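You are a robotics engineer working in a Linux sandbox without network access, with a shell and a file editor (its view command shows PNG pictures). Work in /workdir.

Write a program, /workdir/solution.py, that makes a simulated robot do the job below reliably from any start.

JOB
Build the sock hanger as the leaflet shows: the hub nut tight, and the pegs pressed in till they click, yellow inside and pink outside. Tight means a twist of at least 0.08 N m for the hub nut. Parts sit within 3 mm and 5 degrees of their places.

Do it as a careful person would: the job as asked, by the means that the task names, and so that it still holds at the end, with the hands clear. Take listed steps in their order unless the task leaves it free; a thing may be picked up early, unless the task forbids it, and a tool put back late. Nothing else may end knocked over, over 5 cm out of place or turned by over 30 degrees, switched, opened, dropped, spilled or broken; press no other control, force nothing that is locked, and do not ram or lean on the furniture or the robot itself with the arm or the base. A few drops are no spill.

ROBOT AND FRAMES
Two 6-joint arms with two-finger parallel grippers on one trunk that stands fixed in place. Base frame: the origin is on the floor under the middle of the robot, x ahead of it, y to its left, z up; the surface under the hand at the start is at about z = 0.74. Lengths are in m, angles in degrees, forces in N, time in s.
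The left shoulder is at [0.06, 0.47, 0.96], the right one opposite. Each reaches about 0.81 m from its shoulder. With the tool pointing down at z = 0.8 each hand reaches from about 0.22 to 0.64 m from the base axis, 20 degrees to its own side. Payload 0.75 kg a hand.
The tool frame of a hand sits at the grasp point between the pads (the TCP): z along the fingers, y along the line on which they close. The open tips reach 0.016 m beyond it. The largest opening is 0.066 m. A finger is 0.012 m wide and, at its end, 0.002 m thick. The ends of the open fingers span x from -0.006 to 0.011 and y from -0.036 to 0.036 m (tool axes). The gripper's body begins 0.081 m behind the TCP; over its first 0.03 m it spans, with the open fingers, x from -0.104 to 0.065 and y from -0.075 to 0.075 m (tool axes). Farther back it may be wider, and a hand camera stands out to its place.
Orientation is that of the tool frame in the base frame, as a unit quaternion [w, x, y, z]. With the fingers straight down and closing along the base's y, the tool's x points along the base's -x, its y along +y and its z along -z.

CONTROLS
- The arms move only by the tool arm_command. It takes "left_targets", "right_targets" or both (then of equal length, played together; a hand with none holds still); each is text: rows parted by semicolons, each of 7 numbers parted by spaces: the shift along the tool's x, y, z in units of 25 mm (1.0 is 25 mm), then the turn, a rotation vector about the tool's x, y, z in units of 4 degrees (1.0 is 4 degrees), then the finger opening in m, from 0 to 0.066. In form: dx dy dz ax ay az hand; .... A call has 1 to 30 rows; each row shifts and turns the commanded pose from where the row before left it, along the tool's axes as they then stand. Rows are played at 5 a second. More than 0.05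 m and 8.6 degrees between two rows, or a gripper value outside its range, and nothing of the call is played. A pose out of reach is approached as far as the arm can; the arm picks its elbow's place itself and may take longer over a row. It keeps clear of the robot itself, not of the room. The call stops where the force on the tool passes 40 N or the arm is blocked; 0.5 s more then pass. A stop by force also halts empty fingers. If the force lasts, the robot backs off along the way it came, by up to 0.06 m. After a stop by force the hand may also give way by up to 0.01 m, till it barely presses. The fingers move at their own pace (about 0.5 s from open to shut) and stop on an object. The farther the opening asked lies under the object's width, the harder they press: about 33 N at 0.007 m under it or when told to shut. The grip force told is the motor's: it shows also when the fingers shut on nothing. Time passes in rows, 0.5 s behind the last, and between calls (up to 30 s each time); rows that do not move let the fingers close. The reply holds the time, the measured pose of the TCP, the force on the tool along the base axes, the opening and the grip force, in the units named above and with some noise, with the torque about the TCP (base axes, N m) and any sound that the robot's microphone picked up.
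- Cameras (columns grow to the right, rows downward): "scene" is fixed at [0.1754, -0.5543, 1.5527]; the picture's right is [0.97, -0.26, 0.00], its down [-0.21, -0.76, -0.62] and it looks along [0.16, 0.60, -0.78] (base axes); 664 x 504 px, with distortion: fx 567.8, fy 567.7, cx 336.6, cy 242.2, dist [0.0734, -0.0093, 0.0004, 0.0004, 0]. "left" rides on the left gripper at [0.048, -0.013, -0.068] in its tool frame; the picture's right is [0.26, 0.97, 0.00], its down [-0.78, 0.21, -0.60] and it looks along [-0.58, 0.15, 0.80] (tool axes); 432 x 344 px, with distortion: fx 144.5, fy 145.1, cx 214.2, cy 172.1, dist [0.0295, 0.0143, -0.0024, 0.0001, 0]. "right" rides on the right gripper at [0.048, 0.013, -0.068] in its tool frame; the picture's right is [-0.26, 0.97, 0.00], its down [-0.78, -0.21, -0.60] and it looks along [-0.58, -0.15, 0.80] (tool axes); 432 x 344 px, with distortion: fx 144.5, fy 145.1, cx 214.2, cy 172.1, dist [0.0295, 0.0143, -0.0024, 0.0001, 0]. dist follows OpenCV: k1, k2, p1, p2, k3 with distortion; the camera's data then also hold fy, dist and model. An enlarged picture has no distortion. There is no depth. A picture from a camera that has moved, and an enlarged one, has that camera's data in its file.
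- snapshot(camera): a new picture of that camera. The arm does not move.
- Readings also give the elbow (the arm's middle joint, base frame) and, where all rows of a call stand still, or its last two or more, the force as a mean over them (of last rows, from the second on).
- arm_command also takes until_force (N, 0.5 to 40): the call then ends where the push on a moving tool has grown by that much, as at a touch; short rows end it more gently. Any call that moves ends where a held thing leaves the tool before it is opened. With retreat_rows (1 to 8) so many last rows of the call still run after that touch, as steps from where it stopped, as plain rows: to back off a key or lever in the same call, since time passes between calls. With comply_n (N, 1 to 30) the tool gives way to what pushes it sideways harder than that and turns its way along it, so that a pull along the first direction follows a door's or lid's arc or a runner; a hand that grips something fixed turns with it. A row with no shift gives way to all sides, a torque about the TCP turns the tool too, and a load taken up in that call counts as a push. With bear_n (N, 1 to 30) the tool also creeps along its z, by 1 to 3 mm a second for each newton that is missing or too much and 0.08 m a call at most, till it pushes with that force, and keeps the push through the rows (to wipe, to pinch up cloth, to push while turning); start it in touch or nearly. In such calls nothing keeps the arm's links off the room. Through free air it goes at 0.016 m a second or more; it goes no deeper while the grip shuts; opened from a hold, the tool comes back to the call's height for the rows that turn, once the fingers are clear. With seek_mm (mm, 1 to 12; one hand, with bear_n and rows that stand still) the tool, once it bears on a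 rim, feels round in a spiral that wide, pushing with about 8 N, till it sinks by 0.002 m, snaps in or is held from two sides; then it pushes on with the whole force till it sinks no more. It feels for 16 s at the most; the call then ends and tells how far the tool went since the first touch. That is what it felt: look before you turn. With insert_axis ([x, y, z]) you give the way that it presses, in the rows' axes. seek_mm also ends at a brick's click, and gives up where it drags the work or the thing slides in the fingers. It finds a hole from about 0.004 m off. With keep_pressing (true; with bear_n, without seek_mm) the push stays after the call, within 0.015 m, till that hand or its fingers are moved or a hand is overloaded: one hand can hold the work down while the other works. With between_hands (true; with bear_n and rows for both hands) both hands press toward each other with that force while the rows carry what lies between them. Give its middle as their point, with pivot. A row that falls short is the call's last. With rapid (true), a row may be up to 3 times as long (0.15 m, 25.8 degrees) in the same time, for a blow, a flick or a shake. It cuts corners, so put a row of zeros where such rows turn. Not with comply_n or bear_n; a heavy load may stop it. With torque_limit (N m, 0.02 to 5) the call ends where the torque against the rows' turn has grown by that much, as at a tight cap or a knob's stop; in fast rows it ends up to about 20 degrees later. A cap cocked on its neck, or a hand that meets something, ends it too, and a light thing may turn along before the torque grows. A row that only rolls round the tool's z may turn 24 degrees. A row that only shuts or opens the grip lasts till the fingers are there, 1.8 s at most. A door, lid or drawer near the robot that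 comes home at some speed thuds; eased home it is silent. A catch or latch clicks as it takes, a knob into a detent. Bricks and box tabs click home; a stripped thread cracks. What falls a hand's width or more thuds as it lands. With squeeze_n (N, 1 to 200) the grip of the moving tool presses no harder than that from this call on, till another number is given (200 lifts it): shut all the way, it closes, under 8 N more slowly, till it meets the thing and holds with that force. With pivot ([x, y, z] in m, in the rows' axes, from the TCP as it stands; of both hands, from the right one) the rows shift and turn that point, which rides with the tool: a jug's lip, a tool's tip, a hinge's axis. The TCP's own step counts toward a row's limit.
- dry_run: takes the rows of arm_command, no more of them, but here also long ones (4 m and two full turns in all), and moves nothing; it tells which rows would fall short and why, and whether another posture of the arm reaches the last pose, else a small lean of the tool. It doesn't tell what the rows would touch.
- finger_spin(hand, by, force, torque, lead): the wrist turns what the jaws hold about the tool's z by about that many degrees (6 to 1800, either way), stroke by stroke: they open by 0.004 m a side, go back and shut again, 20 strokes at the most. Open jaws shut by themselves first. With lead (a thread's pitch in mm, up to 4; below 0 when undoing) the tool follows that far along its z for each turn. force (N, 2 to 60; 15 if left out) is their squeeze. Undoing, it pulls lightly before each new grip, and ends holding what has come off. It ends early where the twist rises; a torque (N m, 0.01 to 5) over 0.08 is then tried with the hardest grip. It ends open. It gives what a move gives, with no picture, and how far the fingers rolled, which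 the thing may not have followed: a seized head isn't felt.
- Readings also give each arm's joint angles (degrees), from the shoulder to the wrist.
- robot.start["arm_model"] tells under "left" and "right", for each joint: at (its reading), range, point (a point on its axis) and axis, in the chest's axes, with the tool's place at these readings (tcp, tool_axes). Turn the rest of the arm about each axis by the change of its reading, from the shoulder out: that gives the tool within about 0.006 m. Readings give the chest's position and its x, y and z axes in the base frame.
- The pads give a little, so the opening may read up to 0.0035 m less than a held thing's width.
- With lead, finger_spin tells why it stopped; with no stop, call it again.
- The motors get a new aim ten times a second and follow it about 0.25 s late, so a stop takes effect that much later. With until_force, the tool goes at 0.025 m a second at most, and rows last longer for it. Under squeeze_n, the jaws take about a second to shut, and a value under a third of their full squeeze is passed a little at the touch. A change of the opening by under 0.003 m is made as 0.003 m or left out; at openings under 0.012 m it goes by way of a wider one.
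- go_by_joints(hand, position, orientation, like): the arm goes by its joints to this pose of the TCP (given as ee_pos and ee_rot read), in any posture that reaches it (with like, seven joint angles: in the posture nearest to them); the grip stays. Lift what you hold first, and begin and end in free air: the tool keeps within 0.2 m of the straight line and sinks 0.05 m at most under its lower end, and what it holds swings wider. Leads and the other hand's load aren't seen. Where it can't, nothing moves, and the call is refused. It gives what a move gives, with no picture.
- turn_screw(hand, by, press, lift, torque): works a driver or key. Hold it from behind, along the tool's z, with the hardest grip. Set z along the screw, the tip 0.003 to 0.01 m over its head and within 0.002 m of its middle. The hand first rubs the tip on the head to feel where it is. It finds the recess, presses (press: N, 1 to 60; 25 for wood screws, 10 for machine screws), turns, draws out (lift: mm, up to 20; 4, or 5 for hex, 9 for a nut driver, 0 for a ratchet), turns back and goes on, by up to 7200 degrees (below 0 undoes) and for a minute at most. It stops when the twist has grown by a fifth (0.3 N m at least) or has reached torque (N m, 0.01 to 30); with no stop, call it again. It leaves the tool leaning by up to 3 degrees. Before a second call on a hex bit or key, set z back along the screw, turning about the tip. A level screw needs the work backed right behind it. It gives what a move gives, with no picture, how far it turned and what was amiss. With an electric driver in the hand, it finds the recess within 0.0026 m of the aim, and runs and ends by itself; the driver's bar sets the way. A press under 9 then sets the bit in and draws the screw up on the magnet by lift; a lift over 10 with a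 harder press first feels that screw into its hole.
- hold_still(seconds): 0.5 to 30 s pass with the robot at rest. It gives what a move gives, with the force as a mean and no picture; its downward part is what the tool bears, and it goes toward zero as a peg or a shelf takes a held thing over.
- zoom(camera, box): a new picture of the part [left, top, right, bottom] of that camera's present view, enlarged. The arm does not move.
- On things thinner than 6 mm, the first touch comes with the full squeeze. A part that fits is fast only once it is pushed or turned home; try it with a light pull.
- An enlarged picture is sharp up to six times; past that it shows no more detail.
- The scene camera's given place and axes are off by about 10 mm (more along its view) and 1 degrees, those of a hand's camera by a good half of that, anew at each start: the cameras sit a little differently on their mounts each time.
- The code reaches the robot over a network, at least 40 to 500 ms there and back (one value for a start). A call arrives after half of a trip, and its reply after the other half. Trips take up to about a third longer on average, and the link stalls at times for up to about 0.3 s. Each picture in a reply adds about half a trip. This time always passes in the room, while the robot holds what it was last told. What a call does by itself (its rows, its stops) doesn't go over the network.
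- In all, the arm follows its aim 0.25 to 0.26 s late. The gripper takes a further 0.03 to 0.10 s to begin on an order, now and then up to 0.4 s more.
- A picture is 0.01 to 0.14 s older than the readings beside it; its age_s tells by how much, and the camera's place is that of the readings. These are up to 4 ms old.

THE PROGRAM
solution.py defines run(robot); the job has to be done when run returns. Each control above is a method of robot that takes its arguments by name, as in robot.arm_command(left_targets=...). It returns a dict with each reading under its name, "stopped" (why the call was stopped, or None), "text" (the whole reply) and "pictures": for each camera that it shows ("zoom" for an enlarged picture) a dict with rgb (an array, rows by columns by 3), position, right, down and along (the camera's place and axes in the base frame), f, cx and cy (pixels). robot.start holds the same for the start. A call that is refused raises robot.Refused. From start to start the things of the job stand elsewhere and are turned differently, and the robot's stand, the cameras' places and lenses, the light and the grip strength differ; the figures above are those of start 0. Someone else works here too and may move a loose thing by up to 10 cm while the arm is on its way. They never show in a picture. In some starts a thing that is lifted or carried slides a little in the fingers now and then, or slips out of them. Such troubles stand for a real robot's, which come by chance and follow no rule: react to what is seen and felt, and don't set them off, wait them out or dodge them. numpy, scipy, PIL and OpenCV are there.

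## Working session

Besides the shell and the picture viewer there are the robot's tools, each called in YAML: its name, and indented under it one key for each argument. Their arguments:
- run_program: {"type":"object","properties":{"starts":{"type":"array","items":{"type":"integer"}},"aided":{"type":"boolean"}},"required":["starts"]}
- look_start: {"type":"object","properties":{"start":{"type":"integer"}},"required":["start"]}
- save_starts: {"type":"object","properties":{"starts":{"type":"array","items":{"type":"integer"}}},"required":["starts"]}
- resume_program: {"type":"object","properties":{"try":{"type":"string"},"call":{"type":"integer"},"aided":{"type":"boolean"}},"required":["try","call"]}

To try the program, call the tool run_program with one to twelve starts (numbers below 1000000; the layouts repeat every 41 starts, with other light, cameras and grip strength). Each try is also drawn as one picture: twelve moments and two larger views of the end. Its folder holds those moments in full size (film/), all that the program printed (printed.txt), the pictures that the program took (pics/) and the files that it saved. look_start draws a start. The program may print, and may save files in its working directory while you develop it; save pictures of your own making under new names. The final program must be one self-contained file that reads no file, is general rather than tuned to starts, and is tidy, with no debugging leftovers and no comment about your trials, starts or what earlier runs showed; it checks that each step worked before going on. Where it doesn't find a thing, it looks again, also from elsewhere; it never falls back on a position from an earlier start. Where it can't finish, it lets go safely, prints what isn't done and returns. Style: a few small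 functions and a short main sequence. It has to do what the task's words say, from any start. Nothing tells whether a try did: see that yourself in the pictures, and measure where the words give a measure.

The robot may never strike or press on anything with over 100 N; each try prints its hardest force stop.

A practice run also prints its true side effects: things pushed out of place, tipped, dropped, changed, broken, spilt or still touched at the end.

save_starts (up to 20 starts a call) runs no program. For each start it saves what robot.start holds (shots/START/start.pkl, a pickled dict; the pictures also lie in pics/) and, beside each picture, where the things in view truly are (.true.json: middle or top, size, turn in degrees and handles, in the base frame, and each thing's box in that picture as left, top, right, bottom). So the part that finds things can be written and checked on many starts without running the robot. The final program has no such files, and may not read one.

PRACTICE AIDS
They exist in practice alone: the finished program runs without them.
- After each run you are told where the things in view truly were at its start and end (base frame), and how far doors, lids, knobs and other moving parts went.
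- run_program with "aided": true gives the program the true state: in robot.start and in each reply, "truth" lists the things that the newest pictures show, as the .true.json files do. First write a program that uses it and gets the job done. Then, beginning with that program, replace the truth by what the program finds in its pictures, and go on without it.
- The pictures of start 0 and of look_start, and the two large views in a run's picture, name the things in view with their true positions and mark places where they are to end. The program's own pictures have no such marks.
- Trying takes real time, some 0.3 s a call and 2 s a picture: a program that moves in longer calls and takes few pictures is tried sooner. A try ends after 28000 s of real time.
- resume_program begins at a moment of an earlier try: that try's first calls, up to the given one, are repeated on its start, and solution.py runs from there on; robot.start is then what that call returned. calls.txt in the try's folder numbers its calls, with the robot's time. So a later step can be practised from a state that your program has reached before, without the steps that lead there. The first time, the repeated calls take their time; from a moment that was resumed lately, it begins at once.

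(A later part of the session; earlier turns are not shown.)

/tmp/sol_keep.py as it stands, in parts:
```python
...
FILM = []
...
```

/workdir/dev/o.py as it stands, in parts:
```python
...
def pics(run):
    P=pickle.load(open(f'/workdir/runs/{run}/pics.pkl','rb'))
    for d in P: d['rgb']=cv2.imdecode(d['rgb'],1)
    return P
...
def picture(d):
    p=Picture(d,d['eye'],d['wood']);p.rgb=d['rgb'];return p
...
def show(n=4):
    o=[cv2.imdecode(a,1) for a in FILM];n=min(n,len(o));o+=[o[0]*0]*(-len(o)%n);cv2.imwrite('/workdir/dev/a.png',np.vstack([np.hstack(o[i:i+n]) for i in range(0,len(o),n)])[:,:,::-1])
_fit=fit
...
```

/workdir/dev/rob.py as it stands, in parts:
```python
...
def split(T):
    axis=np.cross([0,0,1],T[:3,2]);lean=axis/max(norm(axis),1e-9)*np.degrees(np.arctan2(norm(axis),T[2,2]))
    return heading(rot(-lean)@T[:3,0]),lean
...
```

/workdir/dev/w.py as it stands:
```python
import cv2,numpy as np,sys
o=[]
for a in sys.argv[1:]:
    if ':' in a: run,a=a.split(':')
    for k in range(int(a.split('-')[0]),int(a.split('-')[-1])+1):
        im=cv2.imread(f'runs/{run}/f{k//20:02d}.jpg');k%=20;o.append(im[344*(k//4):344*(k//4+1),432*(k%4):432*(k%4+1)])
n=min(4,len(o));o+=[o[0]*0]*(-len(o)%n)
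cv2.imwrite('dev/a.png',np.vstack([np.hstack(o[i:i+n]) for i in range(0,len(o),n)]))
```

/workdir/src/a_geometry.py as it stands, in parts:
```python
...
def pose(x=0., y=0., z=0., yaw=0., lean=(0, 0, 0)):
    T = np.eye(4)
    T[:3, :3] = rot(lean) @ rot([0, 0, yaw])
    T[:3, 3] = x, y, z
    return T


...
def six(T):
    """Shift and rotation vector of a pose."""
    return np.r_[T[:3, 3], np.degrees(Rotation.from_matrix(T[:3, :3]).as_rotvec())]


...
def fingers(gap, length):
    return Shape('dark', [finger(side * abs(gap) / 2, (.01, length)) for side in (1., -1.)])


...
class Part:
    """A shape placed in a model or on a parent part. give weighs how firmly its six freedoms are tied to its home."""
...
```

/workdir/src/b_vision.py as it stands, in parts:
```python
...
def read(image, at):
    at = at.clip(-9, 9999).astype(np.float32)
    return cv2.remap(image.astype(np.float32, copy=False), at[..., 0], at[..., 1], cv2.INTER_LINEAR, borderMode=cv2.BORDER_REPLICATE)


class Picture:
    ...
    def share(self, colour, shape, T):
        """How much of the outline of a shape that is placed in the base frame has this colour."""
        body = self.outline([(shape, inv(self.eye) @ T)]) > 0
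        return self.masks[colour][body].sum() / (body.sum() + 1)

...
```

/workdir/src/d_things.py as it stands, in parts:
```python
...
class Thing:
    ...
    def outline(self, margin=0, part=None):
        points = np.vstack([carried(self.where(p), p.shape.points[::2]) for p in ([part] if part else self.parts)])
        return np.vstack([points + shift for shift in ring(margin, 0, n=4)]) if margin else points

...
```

View /workdir/dev/a.png

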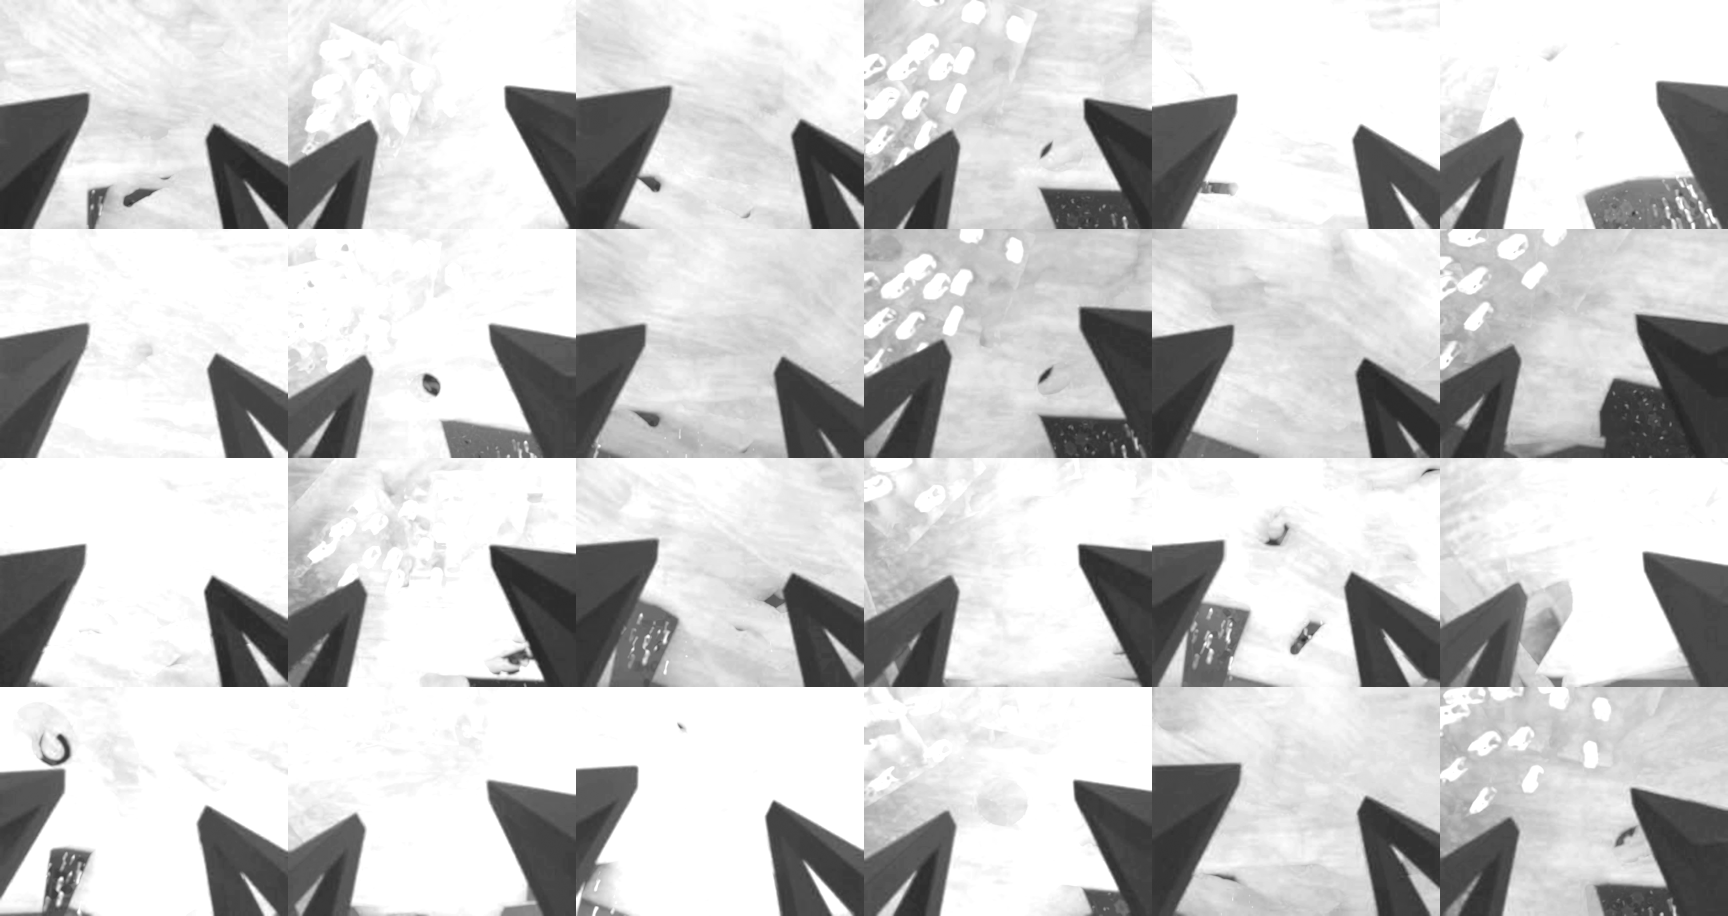

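```bash
cd /workdir; cat > dev/t3.py <<'E'
exec(open('/workdir/dev/o.py').read())
for r in sorted(glob.glob('/workdir/runs/045_*')):
    P=pics(r.split('/')[-1])
    for side in ('left','right'):
        ds=[d for d in P if d['side']==side]; ps=[picture(d) for d in ds]
        res=[]
        for sel in ([0,1,2],[0],[1],[2]):
            d=ds[-1];p=picture(d)
            behind=np.max([np.maximum(ps[k].image[...,0]-ps[k].image[...,2],ps[k].image.min(2)-120) for k in sel],0)
            p.image,p.masks['dark']=np.dstack([behind.clip(20,70)*2]*3),behind<45
            T,q=(fit if len(sel)>1 else _fit)(p,[Part(fingers(d['gap'],30))],[d['at']],reach=22,give=[0,0,0,300,300,300])
            res.append((q,six(inv(d['at'])@T)[:3]))
        print(r[-8:],side,'%.2f'%res[0][0],res[0][1],*['| %.2f %s'%(q,v-res[0][1]) for q,v in res[1:]],[ (round(d['f']),round(d['cx']),round(d['cy'])) for d in ds] if len({(round(d['f']),round(d['cx']),round(d['cy'])) for d in ds})>1 else '')
FILM[:]=[cv2.imencode('.jpg',cv2.resize(cv2.imdecode(a,1),(324,258)))[1] for a in FILM]
show(6)
E
python dev/t3.py
```

```text
tart1000 left 0.39 [-1.8 -3.  -0.9] | 0.38 [-1.  -1.  -3.3] | 0.43 [ 0.2 -0.1 -0.4] | 0.41 [-0.2  0.  -0.6] [(304, 215, 216), (303, 216, 215), (303, 215, 216)]
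tart1000 right 0.48 [ 0.5 -2.   0.5] | 0.49 [-0.2  0.2 -0.9] | 0.49 [-0.2  0.2 -0.9] | 0.46 [-0.2 -0.1 -0.7] [(307, 217, 212), (307, 217, 212), (308, 218, 212)]
tart1001 left 0.36 [ 2.7 -5.4  1.5] | 0.35 [-0.1 -0.2 -0.5] | 0.34 [-0.1 -0.2 -0.5] | 0.36 [ -3.5  -1.2 -10.2] [(306, 213, 211), (306, 213, 211), (308, 212, 212)]
tart1001 right 0.46 [-5.4 -2.7  0.6] | 0.42 [-0.1  0.  -0.4] | 0.45 [-0.   0.  -0.1] | 0.43 [-0.1 -0.  -0.9] [(306, 218, 217), (306, 218, 217), (304, 218, 216)]
tart1002 left 0.49 [-4.6 -2.6 -5.5] | 0.43 [-0.1 -0.2 -0.9] | 0.50 [-0.1  0.1 -0.7] | 0.43 [-0.2  0.  -0.8] [(303, 214, 216), (303, 213, 216), (305, 213, 217)]
tart1002 right 0.45 [ 4.5 -0.9  4.7] | 0.50 [-0.3 -0.1 -0.4] | 0.49 [-0.2  0.3 -0.7] | 0.40 [-0.2 -0.1 -0.3] [(308, 219, 214), (308, 218, 214), (308, 219, 214)]
tart1003 left 0.53 [-2.5 -5.1 -2.3] | 0.41 [-0.2 -0.  -0.7] | 0.45 [-0.1 -0.2 -0.5] | 0.39 [-0.2  0.1 -0.3] [(306, 211, 215), (306, 212, 215), (306, 211, 215)]
tart1003 right 0.43 [-4.3  4.1 -4.5] | 0.38 [-0.   0.1 -0.4] | 0.42 [-0.5  0.2 -1.1] | 0.35 [ 0.   0.  -0.5] [(307, 221, 214), (304, 221, 213), (307, 221, 214)]
_start17 left 0.42 [-2.3  2.1  2.9] | 0.41 [-0.2 -0.2 -0.7] | 0.36 [-0.2 -0.2 -0.6] | 0.34 [-0.3  0.1 -0.7] [(307, 217, 212), (307, 217, 212), (308, 216, 212)]
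_start17 right 0.35 [ 3.8 -1.5 -1.3] | 0.39 [-0.3 -0.1 -1. ] | 0.39 [1.8 1.  5.5] | 0.40 [2.1 1.  6.4] [(308, 217, 214), (308, 216, 214), (308, 217, 214)]
_start24 left 0.40 [-3.3 -2.2 -0. ] | 0.44 [-0.1 -0.2 -0.3] | 0.35 [-0.2 -0.2 -0.9] | 0.37 [-0.4  0.1 -1.2] [(304, 216, 216), (303, 216, 215), (304, 215, 216)]
_start24 right 0.46 [-0.4  5.5 -7.4] | 0.39 [-0.9  0.3 -2.4] | 0.42 [-0.3  0.5 -1.6] | 0.42 [-0.5 -0.2 -2.6] [(304, 217, 213), (306, 216, 213), (306, 218, 213)]
_start29 left 0.49 [-0.5 -2.7 -4.1] | 0.45 [-0.1 -0.3 -1. ] | 0.49 [-0.1 -0.3 -1. ] | 0.43 [-0.4  0.2 -1.5] [(306, 217, 213), (306, 217, 213), (306, 215, 213)]
_start29 right 0.38 [ 1.   4.  -0.9] | 0.39 [-1.1 -0.1 -2.8] | 0.40 [-0.4  0.4 -1. ] | 0.37 [-0.7 -0.2 -1.5] [(304, 216, 216), (304, 214, 213), (306, 216, 215)]
_start30 left 0.48 [ 3.1 -2.  -1.3] | 0.43 [ 0.  -0.  -0.3] | 0.41 [-0.1 -0.1 -0.5] | 0.46 [-0.2 -0.1 -0.3] [(306, 209, 215), (306, 209, 215), (308, 209, 216)]
_start30 right 0.44 [-1.6 -2.  -5.6] | 0.42 [-0.2 -0.   0.1] | 0.45 [-0.  0. -0.] | 0.36 [-0.2 -0.  -1.2] [(308, 221, 216), (306, 221, 215), (306, 221, 215)]
_start33 left 0.49 [-0.7  3.6 -5.6] | 0.43 [-0.6  0.3 -2.1] | 0.35 [-0.3 -0.5 -1.8] | 0.44 [-0.6 -0.2 -2.1] [(306, 213, 213), (306, 216, 213), (306, 215, 213)]
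_start33 right 0.52 [-4.   3.  -4.8] | 0.48 [-0.3 -0.1 -0.7] | 0.51 [-0.3  0.3 -1. ] | 0.48 [-0.2  0.  -0.7] [(306, 217, 215), (306, 216, 215), (306, 217, 215)]
_start34 left 0.40 [2.8 4.7 5.1] | 0.44 [-1.2  0.1 -4.6] | 0.42 [-0.4 -0.1 -1. ] | 0.41 [-0.2  0.1 -1.6] [(304, 218, 213), (304, 216, 213), (304, 216, 213)]
_start34 right 0.45 [-1.   5.1  1.3] | 0.43 [-0.3 -0.1 -1.2] | 0.43 [-0.2  0.3 -0.8] | 0.46 [-0.4 -0.  -1.2] [(306, 217, 215), (306, 216, 215), (306, 217, 215)]
_start37 left 0.48 [ 1.6  6.4 -0.7] | 0.54 [-0.4  0.3 -1.2] | 0.42 [-0.2 -0.3 -1. ] | 0.46 [-0.3  0.2 -1.4] [(306, 207, 215), (306, 209, 215), (306, 207, 215)]
_start37 right 0.49 [-3.7  0.5 -3.6] | 0.45 [-0.4  0.2 -1.5] | 0.48 [-0.2  0.2 -0.4] | 0.50 [-0.4 -0.2 -1.1] [(306, 221, 215), (306, 221, 215), (306, 222, 215)]
_start38 left 0.39 [ 4.4 -0.7 -3.5] | 0.31 [-1.9 -2.1 -5.3] | 0.38 [0.1 0.1 0.5] | 0.37 [-1.9 -1.7 -6.7] [(303, 219, 212), (303, 219, 212), (303, 217, 212)]
_start38 right 0.48 [-6.7  8.9 -6.5] | 0.43 [-0.3  0.  -0.8] | 0.45 [ 0.2  0.  -1. ] | 0.40 [-0.2 -0.  -0.8] [(306, 217, 215), (306, 217, 213), (308, 217, 214)]
```

View /workdir/dev/a.png

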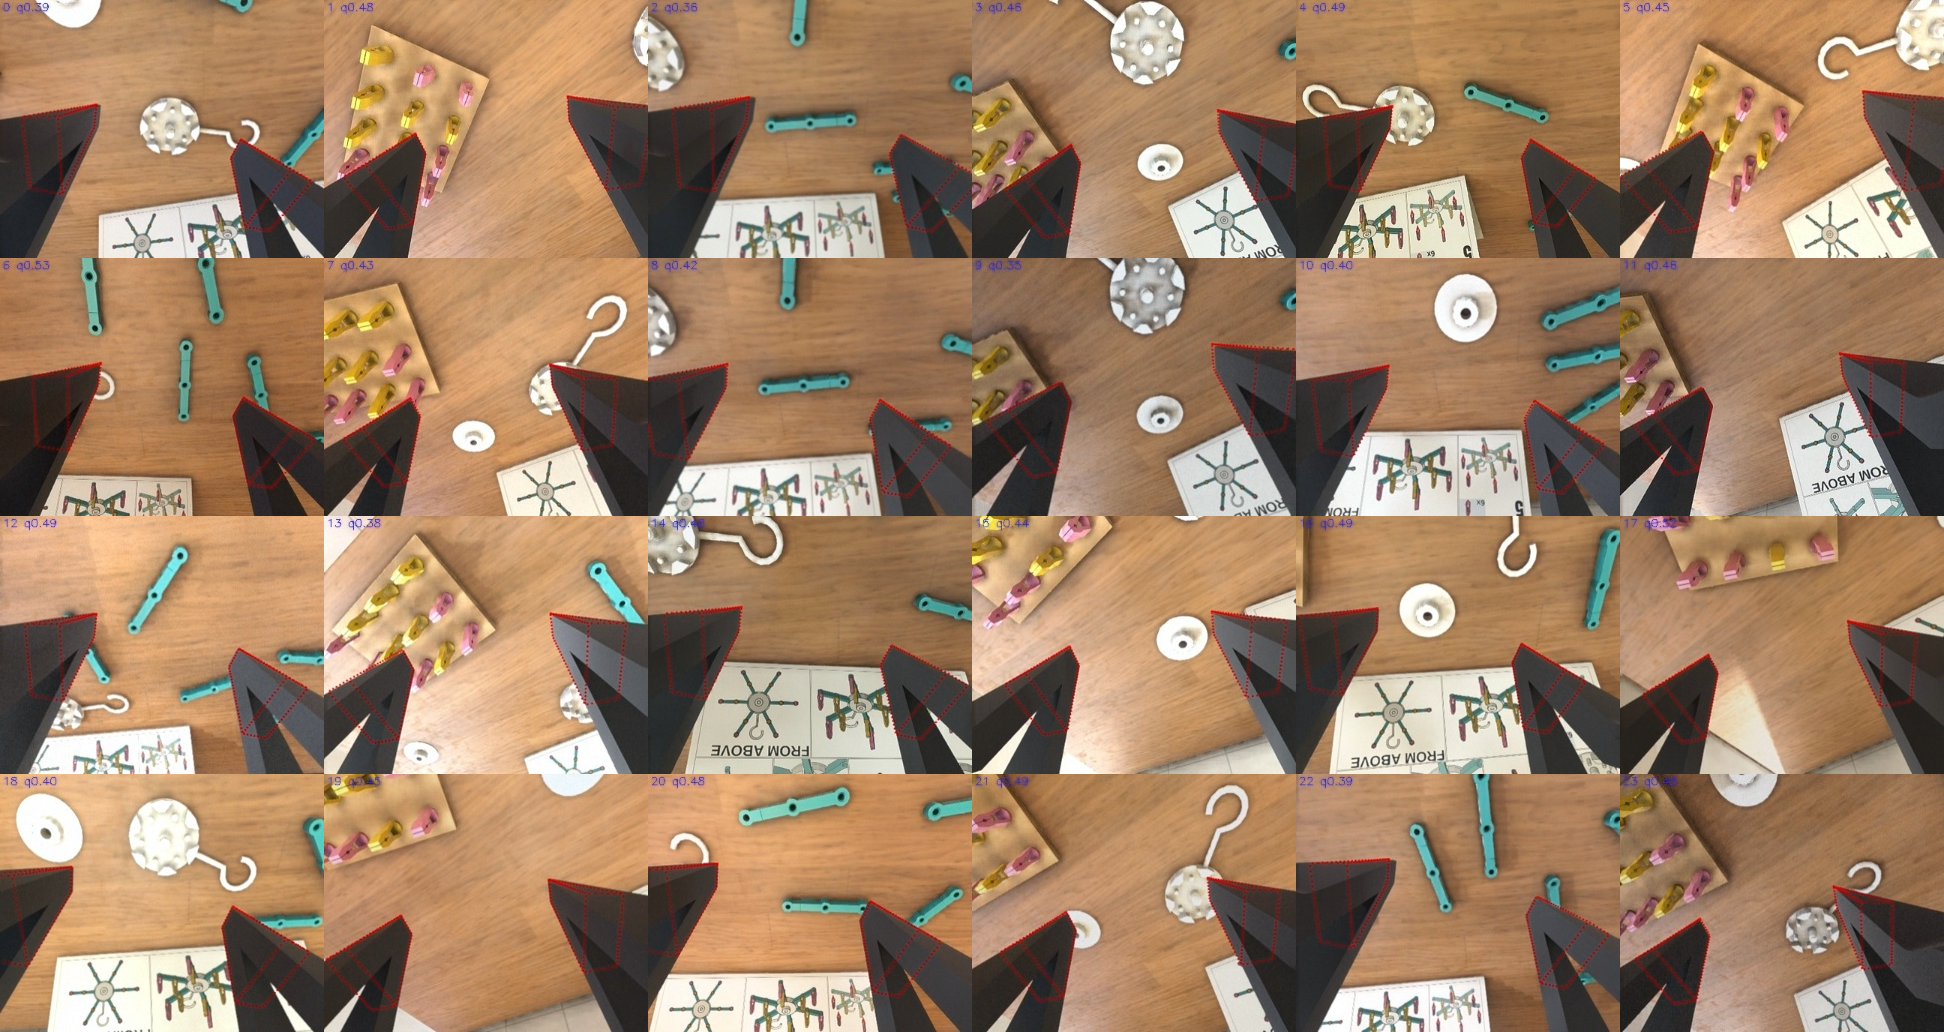

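```bash
cd /workdir; cat > dev/t3.py <<'E'
exec(open('/workdir/dev/o.py').read())
for r in sorted(glob.glob('/workdir/runs/045_*')):
    P=pics(r.split('/')[-1])
    for side in ('left','right'):
        ds=[d for d in P if d['side']==side]; d=ds[-1]; ims=[]
        for e in ds:
            s=d['f']/e['f']; M=np.array([[s,0,d['cx']-s*e['cx']],[0,s,d['cy']-s*e['cy']]])
            ims.append(cv2.warpAffine(picture(e).image,M,d['rgb'].shape[1::-1],borderMode=cv2.BORDER_REPLICATE))
        ims=np.array(ims);res=[]
        for tie in (10,300,3):
            p=picture(d)
            behind=np.maximum(ims[...,0]-ims[...,2],ims.min(3)-120).max(0)
            p.image,p.masks['dark']=np.dstack([behind.clip(20,70)*2]*3),behind<45
            p.rgb=p.image.astype(np.uint8)
            T,q=(fit if tie==10 else _fit)(p,[Part(fingers(d['gap'],30))],[d['at']],reach=22,give=[0,0,0,tie,tie,tie])
            body=p.outline([(fingers(d['gap'],20),inv(p.eye)@T)])>0
            grown=cv2.dilate(body.astype(np.uint8),np.ones((9,9)))>0
            res.append((q,six(inv(d['at'])@T),p.share('dark',fingers(d['gap'],20),T)))
        print(r[-8:],side,'%.2f'%res[0][0],res[0][1],'%.3f'%res[0][2],*['| %.2f %s'%(q,(v-res[0][1])[:3]) for q,v,_ in res[1:]])
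FILM[:]=[cv2.imencode('.jpg',cv2.resize(cv2.imdecode(a,1),(324,258)))[1] for a in FILM]
show(6)
E
python dev/t3.py
```

```text
tart1000 left 0.52 [-3.  -4.3 -4.4 -0.2  0.2 -0.4] 0.969 | 0.44 [1.1 1.4 3.1] | 0.52 [-0. -0.  0.]
tart1000 right 0.49 [ 0.2 -2.1 -0.2  0.   0.3  0.1] 0.960 | 0.46 [ 0.1 -0.1 -0. ] | 0.53 [-0.1  0.1  0.2]
tart1001 left 0.50 [ 1.5 -7.4 -2.2 -0.5 -0.1 -0.7] 0.974 | 0.38 [1.2 2.2 4. ] | 0.49 [ 0.  -0.1 -0.1]
tart1001 right 0.46 [-5.5 -2.7  0.2  0.1  0.1  0. ] 0.969 | 0.47 [ 0. -0. -0.] | 0.46 [-0. -0.  0.]
tart1002 left 0.55 [-4.8 -2.6 -5.5 -0.2  0.4 -0.2] 0.963 | 0.47 [ 0.1  0.1 -0.2] | 0.55 [-0.1 -0.   0.1]
tart1002 right 0.45 [ 4.3 -0.9  4.4 -0.   0.1  0.1] 0.961 | 0.46 [ 0.  -0.1  0. ] | 0.47 [-0.   0.   0.1]
tart1003 left 0.53 [-2.8 -5.  -2.6  0.1  0.4  0.2] 0.963 | 0.46 [ 0.1 -0.1 -0. ] | 0.53 [-0.1  0.   0.1]
tart1003 right 0.51 [-4.3  4.3 -4.3  0.2  0.3  0.4] 0.962 | 0.40 [-0.  -0.2 -0.3] | 0.52 [-0.2  0.  -0. ]
_start17 left 0.43 [-2.6  2.1  2.4 -0.1  0.2 -0.1] 0.974 | 0.43 [ 0.   0.1 -0. ] | 0.45 [-0.1  0.   0.1]
_start17 right 0.49 [ 3.5 -1.9 -1.9 -0.3  0.1 -0.4] 0.973 | 0.36 [ 0.1  0.2 -0.4] | 0.50 [-0.  -0.   0.1]
_start24 left 0.48 [-3.4 -2.2 -0.4 -0.1  0.2 -0.3] 0.966 | 0.42 [-0.   0.2  0.1] | 0.52 [-0.1 -0.1  0.2]
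_start24 right 0.49 [-0.9  5.5 -9.1  0.2  0.3  0.3] 0.979 | 0.43 [-0.1 -0.1 -0.2] | 0.51 [-0.1  0.   0.1]
_start29 left 0.55 [-0.8 -2.5 -5.1 -0.   0.1 -0.1] 0.972 | 0.55 [-0.   0.1 -0.1] | 0.55 [-0. -0.  0.]
_start29 right 0.45 [ 0.6  4.  -1.7  0.2  0.1  0.3] 0.961 | 0.38 [-0.1 -0.2  0.1] | 0.46 [-0.1  0.1  0.1]
_start30 left 0.48 [ 3.  -2.  -1.3  0.1  0.1 -0. ] 0.977 | 0.46 [-0.  -0.  -0.1] | 0.49 [ 0.  -0.   0.1]
_start30 right 0.52 [-1.7 -2.1 -5.8 -0.2  0.3 -0.2] 0.956 | 0.45 [ 0.2  0.2 -0. ] | 0.50 [-0.2 -0.   0.2]
_start33 left 0.52 [-1.2  3.5 -6.9  0.1  0.4  0. ] 0.972 | 0.49 [ 0.1 -0.1 -0.2] | 0.49 [-0.1  0.   0.1]
_start33 right 0.50 [-4.3  3.  -5.4  0.   0.2  0. ] 0.958 | 0.50 [ 0.  -0.  -0.1] | 0.51 [-0.  0.  0.]
_start34 left 0.59 [ 2.6  4.5  4.4 -0.3  0.3 -0.4] 0.971 | 0.44 [0.1 0.3 0.1] | 0.62 [-0.1 -0.1  0. ]
_start34 right 0.55 [-1.2  5.3  0.6  0.3  0.2  0.3] 0.956 | 0.45 [-0.  -0.2  0.1] | 0.55 [0.  0.  0.2]
_start37 left 0.54 [ 1.2  6.6 -1.8  0.   0.1 -0.2] 0.966 | 0.57 [-0.   0.1  0.1] | 0.55 [-0.  -0.   0.1]
_start37 right 0.49 [-4.1  0.3 -4.1 -0.   0.3  0. ] 0.964 | 0.48 [ 0.1  0.  -0.1] | 0.52 [-0.1  0.   0. ]
_start38 left 0.51 [ 2.5 -2.6 -9.1 -0.3  0.2 -0.7] 0.974 | 0.39 [1.9 2.6 6.1] | 0.52 [-0.1 -0.   0. ]
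_start38 right 0.48 [-6.7  9.  -6.7  0.2  0.3  0.2] 0.977 | 0.45 [ 0.1 -0.1 -0.1] | 0.50 [-0.1  0.1  0. ]
```

View /workdir/dev/a.png

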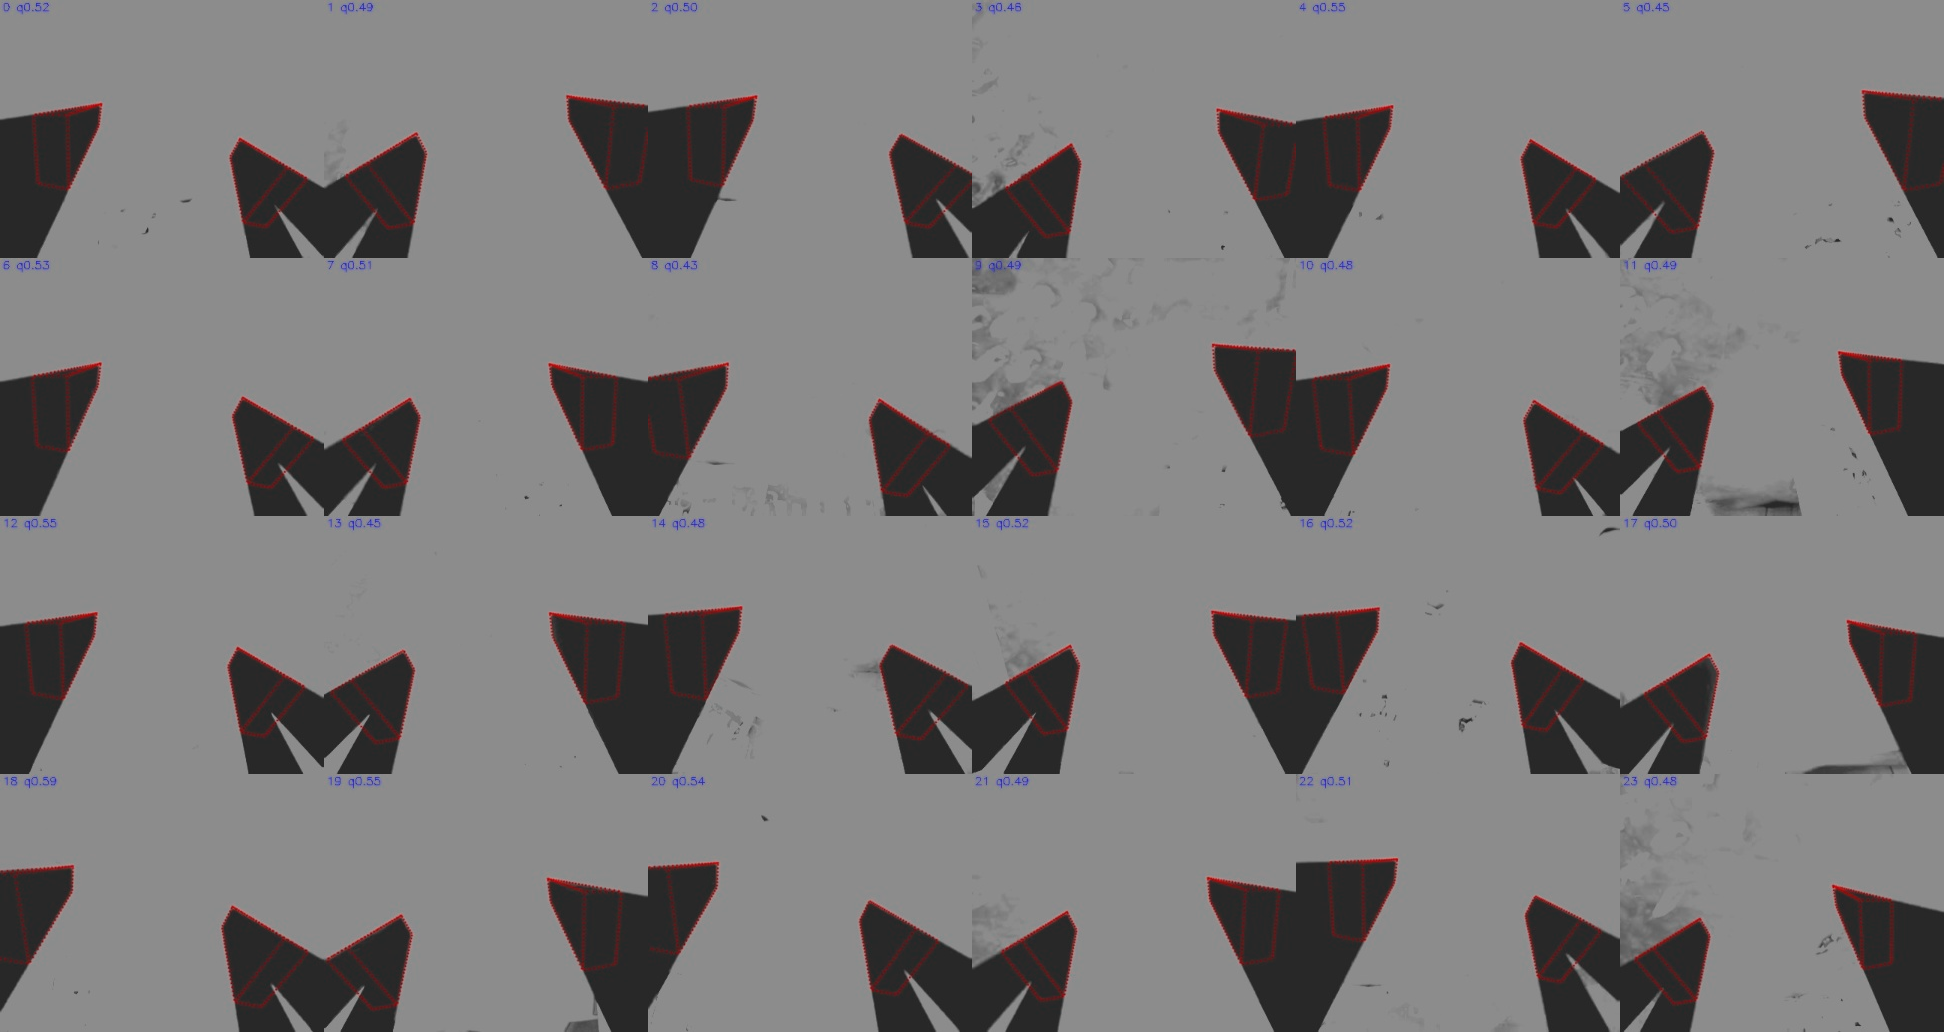

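```bash
cd /workdir; cat > dev/t4.py <<'E'
exec(open('/workdir/dev/o.py').read())
rng=np.random.default_rng(0);bad={1:0,2:0};n=0
for r in sorted(glob.glob('/workdir/runs/045_*')):
    P=pics(r.split('/')[-1])
    for side in ('left','right'):
        ds=[d for d in P if d['side']==side]; d=ds[-1]; ims=[]
        for e in ds:
            s=d['f']/e['f']; M=np.array([[s,0,d['cx']-s*e['cx']],[0,s,d['cy']-s*e['cy']]])
            ims.append(cv2.warpAffine(picture(e).image,M,d['rgb'].shape[1::-1],borderMode=cv2.BORDER_REPLICATE))
        ims=np.array(ims);p=picture(d)
        behind=np.maximum(ims[...,0]-ims[...,2],ims.min(3)-120).max(0)
        p.image,p.masks['dark']=np.dstack([behind.clip(20,70)*2]*3),behind<45
        sh=fingers(d['gap'],30);G=[0,0,0,5,5,5]
        T0,q0=_fit(p,[Part(sh)],[d['at']],reach=22,give=G)
        for k in range(8):
            S=T0@pose(*rng.normal(0,6,3),lean=rng.normal(0,.6,3));n+=1
            T,q=_fit(p,[Part(sh)],[S],reach=22,give=G);e=six(inv(T0)@T)
            T2,q2=_fit(p,[Part(sh)],[T],reach=6,give=G,rest=S);e2=six(inv(T0)@T2)
            bad[1]+=norm(e[:3])>1.2;bad[2]+=norm(e2[:3])>1.2
            if max(norm(e[:3]),norm(e2[:3]))>1.2:print(r[-6:],side,six(inv(T0)@S),'%.2f'%q,e,'%.2f'%q2,e2)
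print(bad,n)
E
python dev/t4.py; for s in 11 5; do grep -E "nudge" runs/044_start$s/log.txt | tail -3; done; for s in 5 32 21; do echo == $s; grep -B4 -A3 "trying again" runs/044_start$s/log.txt | cut -c1-170; done
```

```text
rt1002 right [ -1.3  -3.2 -17.6   0.1  -0.6  -0.6] 0.30 [ -5.2  -3.1 -16.1  -0.3  -0.4  -1.5] 0.30 [ -5.2  -3.1 -16.   -0.3  -0.4  -1.5]
tart17 right [ -1.8  -2.1 -15.   -0.5  -0.1   0.9] 0.36 [-1.2  1.8 -3.9 -0.4 -0.   0.9] 0.51 [ 0.1 -0.   0.2 -0.6  0.   0.4]
tart29 right [-3.6  4.6 14.4 -1.  -0.5  0.7] 0.40 [ 4.1  1.8 11.7 -0.5 -0.2  1.8] 0.46 [ 0.2 -0.   0.4 -0.8 -0.   0.6]
tart38 left [ 3.5  2.7 17.1  1.3 -0.5  0.6] 0.39 [ 1.8  2.4  5.8  1.1 -0.3  0.3] 0.52 [ 0.1  0.   0.2  0.6 -0.1 -0.3]
{1: np.int64(4), 2: np.int64(1)} 192
  nudge f545 t3192 5 -3.1 [-1.2  1.4 -0.1  0.  -1.1 -1.2]
  nudge f550 t3231 1 -2.2 [-1.2  0.2 -0.3 -0.1 -1.4 -1.3]
  nudge f555 t3273 4 2.2 [-1.2  0.3 -0.2  0.   0.8 -1.2]
  nudge f549 t2771 3 5.6 [-3.7  0.2  2.5 -1.  -1.   0.9]
  nudge f554 t2808 0 4.5 [-0.2  0.3  2.6 -0.8 -0.8  1. ]
  nudge f559 t2846 2 -3.4 [-0.2  0.3 -0.7 -0.3 -1.   1. ]
== 5
 inspect hub f126 t449 [400.7 129.4] True q0.82 left [404.5 123.6 745.4] 125 [ 5.2  2.   1.2 -0.2]
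  leave f126 t449 q0.82 part 0.86 teal False [ 0.   0.   0.   0.   0.  -0.2]
== seat_arm call 334 t449
 inspect arm f136 t465 [522.4 351.7] True q0.91 left [549.4 371.8 743.6] 55 (0, array([0., 0.]), 0)
the arm is not where it was; trying again
== seat_arm call 356 t476
 inspect hub f141 t485 [404.5 123.6] True q0.82 left [404.1 123.7 745.6] 126 [ 5.2  2.   1.3 -0.1]
 inspect arm f161 t507 [540.3 555.4] True q0.88 left [597.2 549.1 741.4] 172 (0, array([0., 0.]), 0)
== 32
  compare f139 t476 [ 0.3  3.1 10.2] q0.82 0.85 F7 [-0.7  1.4  2.5]
  compare f143 t485 [ 3.7  1.6 56.7] q0.73 0.81 F-3 [-0.4  0.9  1.3]
  compare f146 t489 [-10.1   0.8  28.3] q0.79 0.79 F2 [-0.6  1.1  2.3]
  compare f148 t493 [0.2 0.5 8. ] q0.82 0.86 F1 [-0.7  1.7  2.8]
the hanger is not where it was; trying again
  set_down f150 t514 [-1.1 -2.4 -0.1 -0.4 -0.1 -0.3] F15
  put f150 t521 [353.3 344.6 740.9] 31 height 100
== seat_arm call 428 t521
 inspect hub f153 t528 [375.3 279.3] True q0.87 left [369.7 280.1 741.3] -90 [ 5.1 -2.5  4.6]
 inspect arm f163 t542 [372.6 358.8] True q0.93 left [403.4 374.  741.4] 31 (0, array([0., 0.]), 0)
the arm is not where it was; trying again
== seat_arm call 455 t551
 inspect hub f168 t558 [369.7 280.1] True q0.86 left [369.5 280.5 741.2] -90 [ 4.9 -2.6  4.4]
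 inspect arm f178 t572 [328.8 400.5] True q0.90 left [331.8 399.4 740.7] 20 (0, array([0., 0.]), 1)
== 21
  take f29 t175 left arm [368.3 368.3 740.8] q0.75 gap 10.8 lean 0 [-0.8 -2.7  0.9]
  compare f33 t183 [-2.4  1.9 64.1] q0.68 0.77 F1 [-0.8  1.9  0.6]
  compare f35 t187 [ 2.8 -5.2 27.9] q0.86 0.82 F1 [-1.2  3.8  5. ]
  compare f38 t191 [-0.7 -0.4  8. ] q0.81 0.86 F2 [-1.3  4.1  5.2]
the hanger is not where it was; trying again
  set_down f41 t212 [-0.   0.3 -0.5  0.4 -0.2 -0.2] F19
  put f41 t218 [368.3 368.3 740.8] -93 height 100
== seat_arm call 170 t218
--
== set_peg call 1298 t1718
  hover f436 t1733 right peg board q0.81 lean 14 stretch 367 off [ 0.1 -0.2 -1.6]
  take f436 t1740 right peg board [ 446.9 -345.1  758. ] q0.81 gap 10.8 lean 14 [-1.  -0.1  2.1]
  compare f441 t1748 [  5.1 -10.5  83.1] q0.55 0.54 F2 [-1.9  3.4 -0. ]
the hanger is not where it was; trying again
== set_peg call 1328 t1759
 inspect hub f447 t1769 [370.2 -28.7] True q0.84 right [365.6 -43.  745.8] 7 [10.   4.1  3.8  1.1 -2.9 -4.2]
  compare f451 t1778 [-1.7 -6.8 71.8] q0.50 0.86 F1 [-1.9  3.1  0.3]
```

```bash
cd /workdir; for s in 25; do echo == $s; grep -B9 -A2 "trying again" runs/044_start$s/log.txt | cut -c1-150; done
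```

```text
== 25
 inspect arm f202 t617 [539.  272.6] False q0.53 
 inspect arm f205 t650 [536.5 342.6] False q0.66 
 inspect arm f208 t655 [502.5 448.3] False q0.92 
 inspect arm f211 t658 [530.  504.1] False q0.90 
 inspect arm f214 t663 [539.5 273.7] False q0.55 
 inspect arm f217 t694 [534.7 344.7] False q0.81 
 inspect arm f220 t698 [510.4 447.3] False q0.91 
 inspect arm f223 t703 [538.4 272.6] False q0.55 
 inspect arm f226 t708 [527.9 513.2] False q0.89 
no loose arm is to be seen; trying again
== seat_arm call 524 t708
 inspect hub f229 t716 [502.3 385.4] True q0.84 left [501.7 385.8 742.1] 122 [-0.1  0.9  0.5 -0.  -0.3]
--
 inspect arm f241 t744 [539.8 271.9] False q0.55 
 inspect arm f244 t778 [537.5 341.5] False q0.86 
 inspect arm f247 t782 [496.2 449.3] False q0.90 
 inspect arm f250 t786 [531.4 486.4] False q0.93 
 inspect arm f253 t790 [540.5 275.3] False q0.51 
 inspect arm f256 t821 [535.4 343.4] False q0.88 
 inspect arm f259 t825 [506.7 448.3] False q0.92 
 inspect arm f262 t828 [527.9 511.5] False q0.90 
 inspect arm f265 t834 [538.3 270.6] False q0.56 
no loose arm is to be seen; trying again
== seat_arm call 614 t834
 inspect hub f268 t841 [501.7 385.8] True q0.84 left [502.4 385.8 742.2] 122 [-0.1  0.9  0.6  0.1 -0.2]
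--
 inspect arm f280 t869 [539.5 272.4] False q0.51 
 inspect arm f283 t902 [537.5 343.6] False q0.86 
 inspect arm f286 t906 [499.9 448.5] False q0.92 
 inspect arm f289 t910 [529.7 506.2] False q0.88 
 inspect arm f292 t915 [540.3 274.2] False q0.57 
 inspect arm f295 t945 [535.1 344.4] False q0.43 
 inspect arm f298 t950 [508.3 447.7] False q0.93 
 inspect arm f301 t953 [528.4 513.2] False q0.87 
 inspect arm f304 t958 [537.8 274.1] False q0.49 
no loose arm is to be seen; trying again
== seat_arm call 704 t958
 inspect hub f307 t966 [502.4 385.8] True q0.85 left [502.3 385.4 742.2] 122 [-0.1  0.8  0.5 -0.  -0.3]
--
  hover f605 t2562 right peg board q0.68 lean 7 stretch 566 off [-0.3 -0.3 -2.4]
  take f605 t2568 right peg board [522.  -99.3 763.7] q0.68 gap 10.8 lean 7 [ 0.1 -0.4  2.7]
  compare f609 t2576 [ 1.5  5.4 63.8] q0.57 0.79 F2 [ 3.6 -5.9  1.8]
  compare f612 t2581 [ 0.3 -1.9 21.8] q0.69 0.82 F1 [ 3.4 -5.   1.7]
  compare f615 t2585 [-1.8 -1.1  8.7] q0.78 0.77 F1 [ 3.1 -3.8  2. ]
  compare f619 t2599 [ 2.   0.8 54.5] q0.65 0.83 F-3 [ 4.2 -4.4 -0.7]
  compare f621 t2604 [-5.  -6.8 38.9] q0.86 0.81 F2 [ 4.1 -4.2 -0.7]
  compare f624 t2608 [-0.7 -0.2  9.1] q0.79 0.67 F3 [ 3.8 -3.5 -0.5]
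  compare f627 t2612 [-2.  -0.2 10.8] q0.79 0.73 F10 [2.3 1.4 2.1]
the hanger is not where it was; trying again
== set_peg call 1859 t2628
 inspect hub f635 t2642 [438.7  75.1] True q0.80 right [420.3  57.8 740.4] 167 [ 4.9 -1.  -6.5  5.7  4.  -0.3]
   plan None calls 2 cpu 0.0 [364.9 -28.8]
 inspect hub f638 t2665 [420.3  57.8] True q0.87 left [427.1  53.2 741.3] 161 [ 4.7 -1.4 -6.7  4.9  3.4 -0.8]
  hover f640 t2683 left hub q0.83 lean 0 stretch 566 off [0.3 0.4 0.7]
  take f640 t2690 left hub [429.8  55.  757.4] q0.83 gap 29.9 lean 0 [ 0.1 -0.2 -0.1]
  set_down f640 t2699 [-3.4  2.2 14.2  1.3  0.3  0.4] F-2
  put f640 t2706 [445.  75. 756.] -163 height 14
no hole for the pink peg is within reach; trying again
== set_peg call 1936 t2711
 inspect hub f643 t2729 [445.  75.] True q0.81 right [441.3  79.1 740.4] -63 [ 5.2 -0.6 -7.3  5.3  4.3  0.1]
```

```bash
cd /workdir; python dev/w.py 044_start21:37-40 044_start32:147-150 044_start21:438-445 044_start25:626-633
```

```text
(no output)
```

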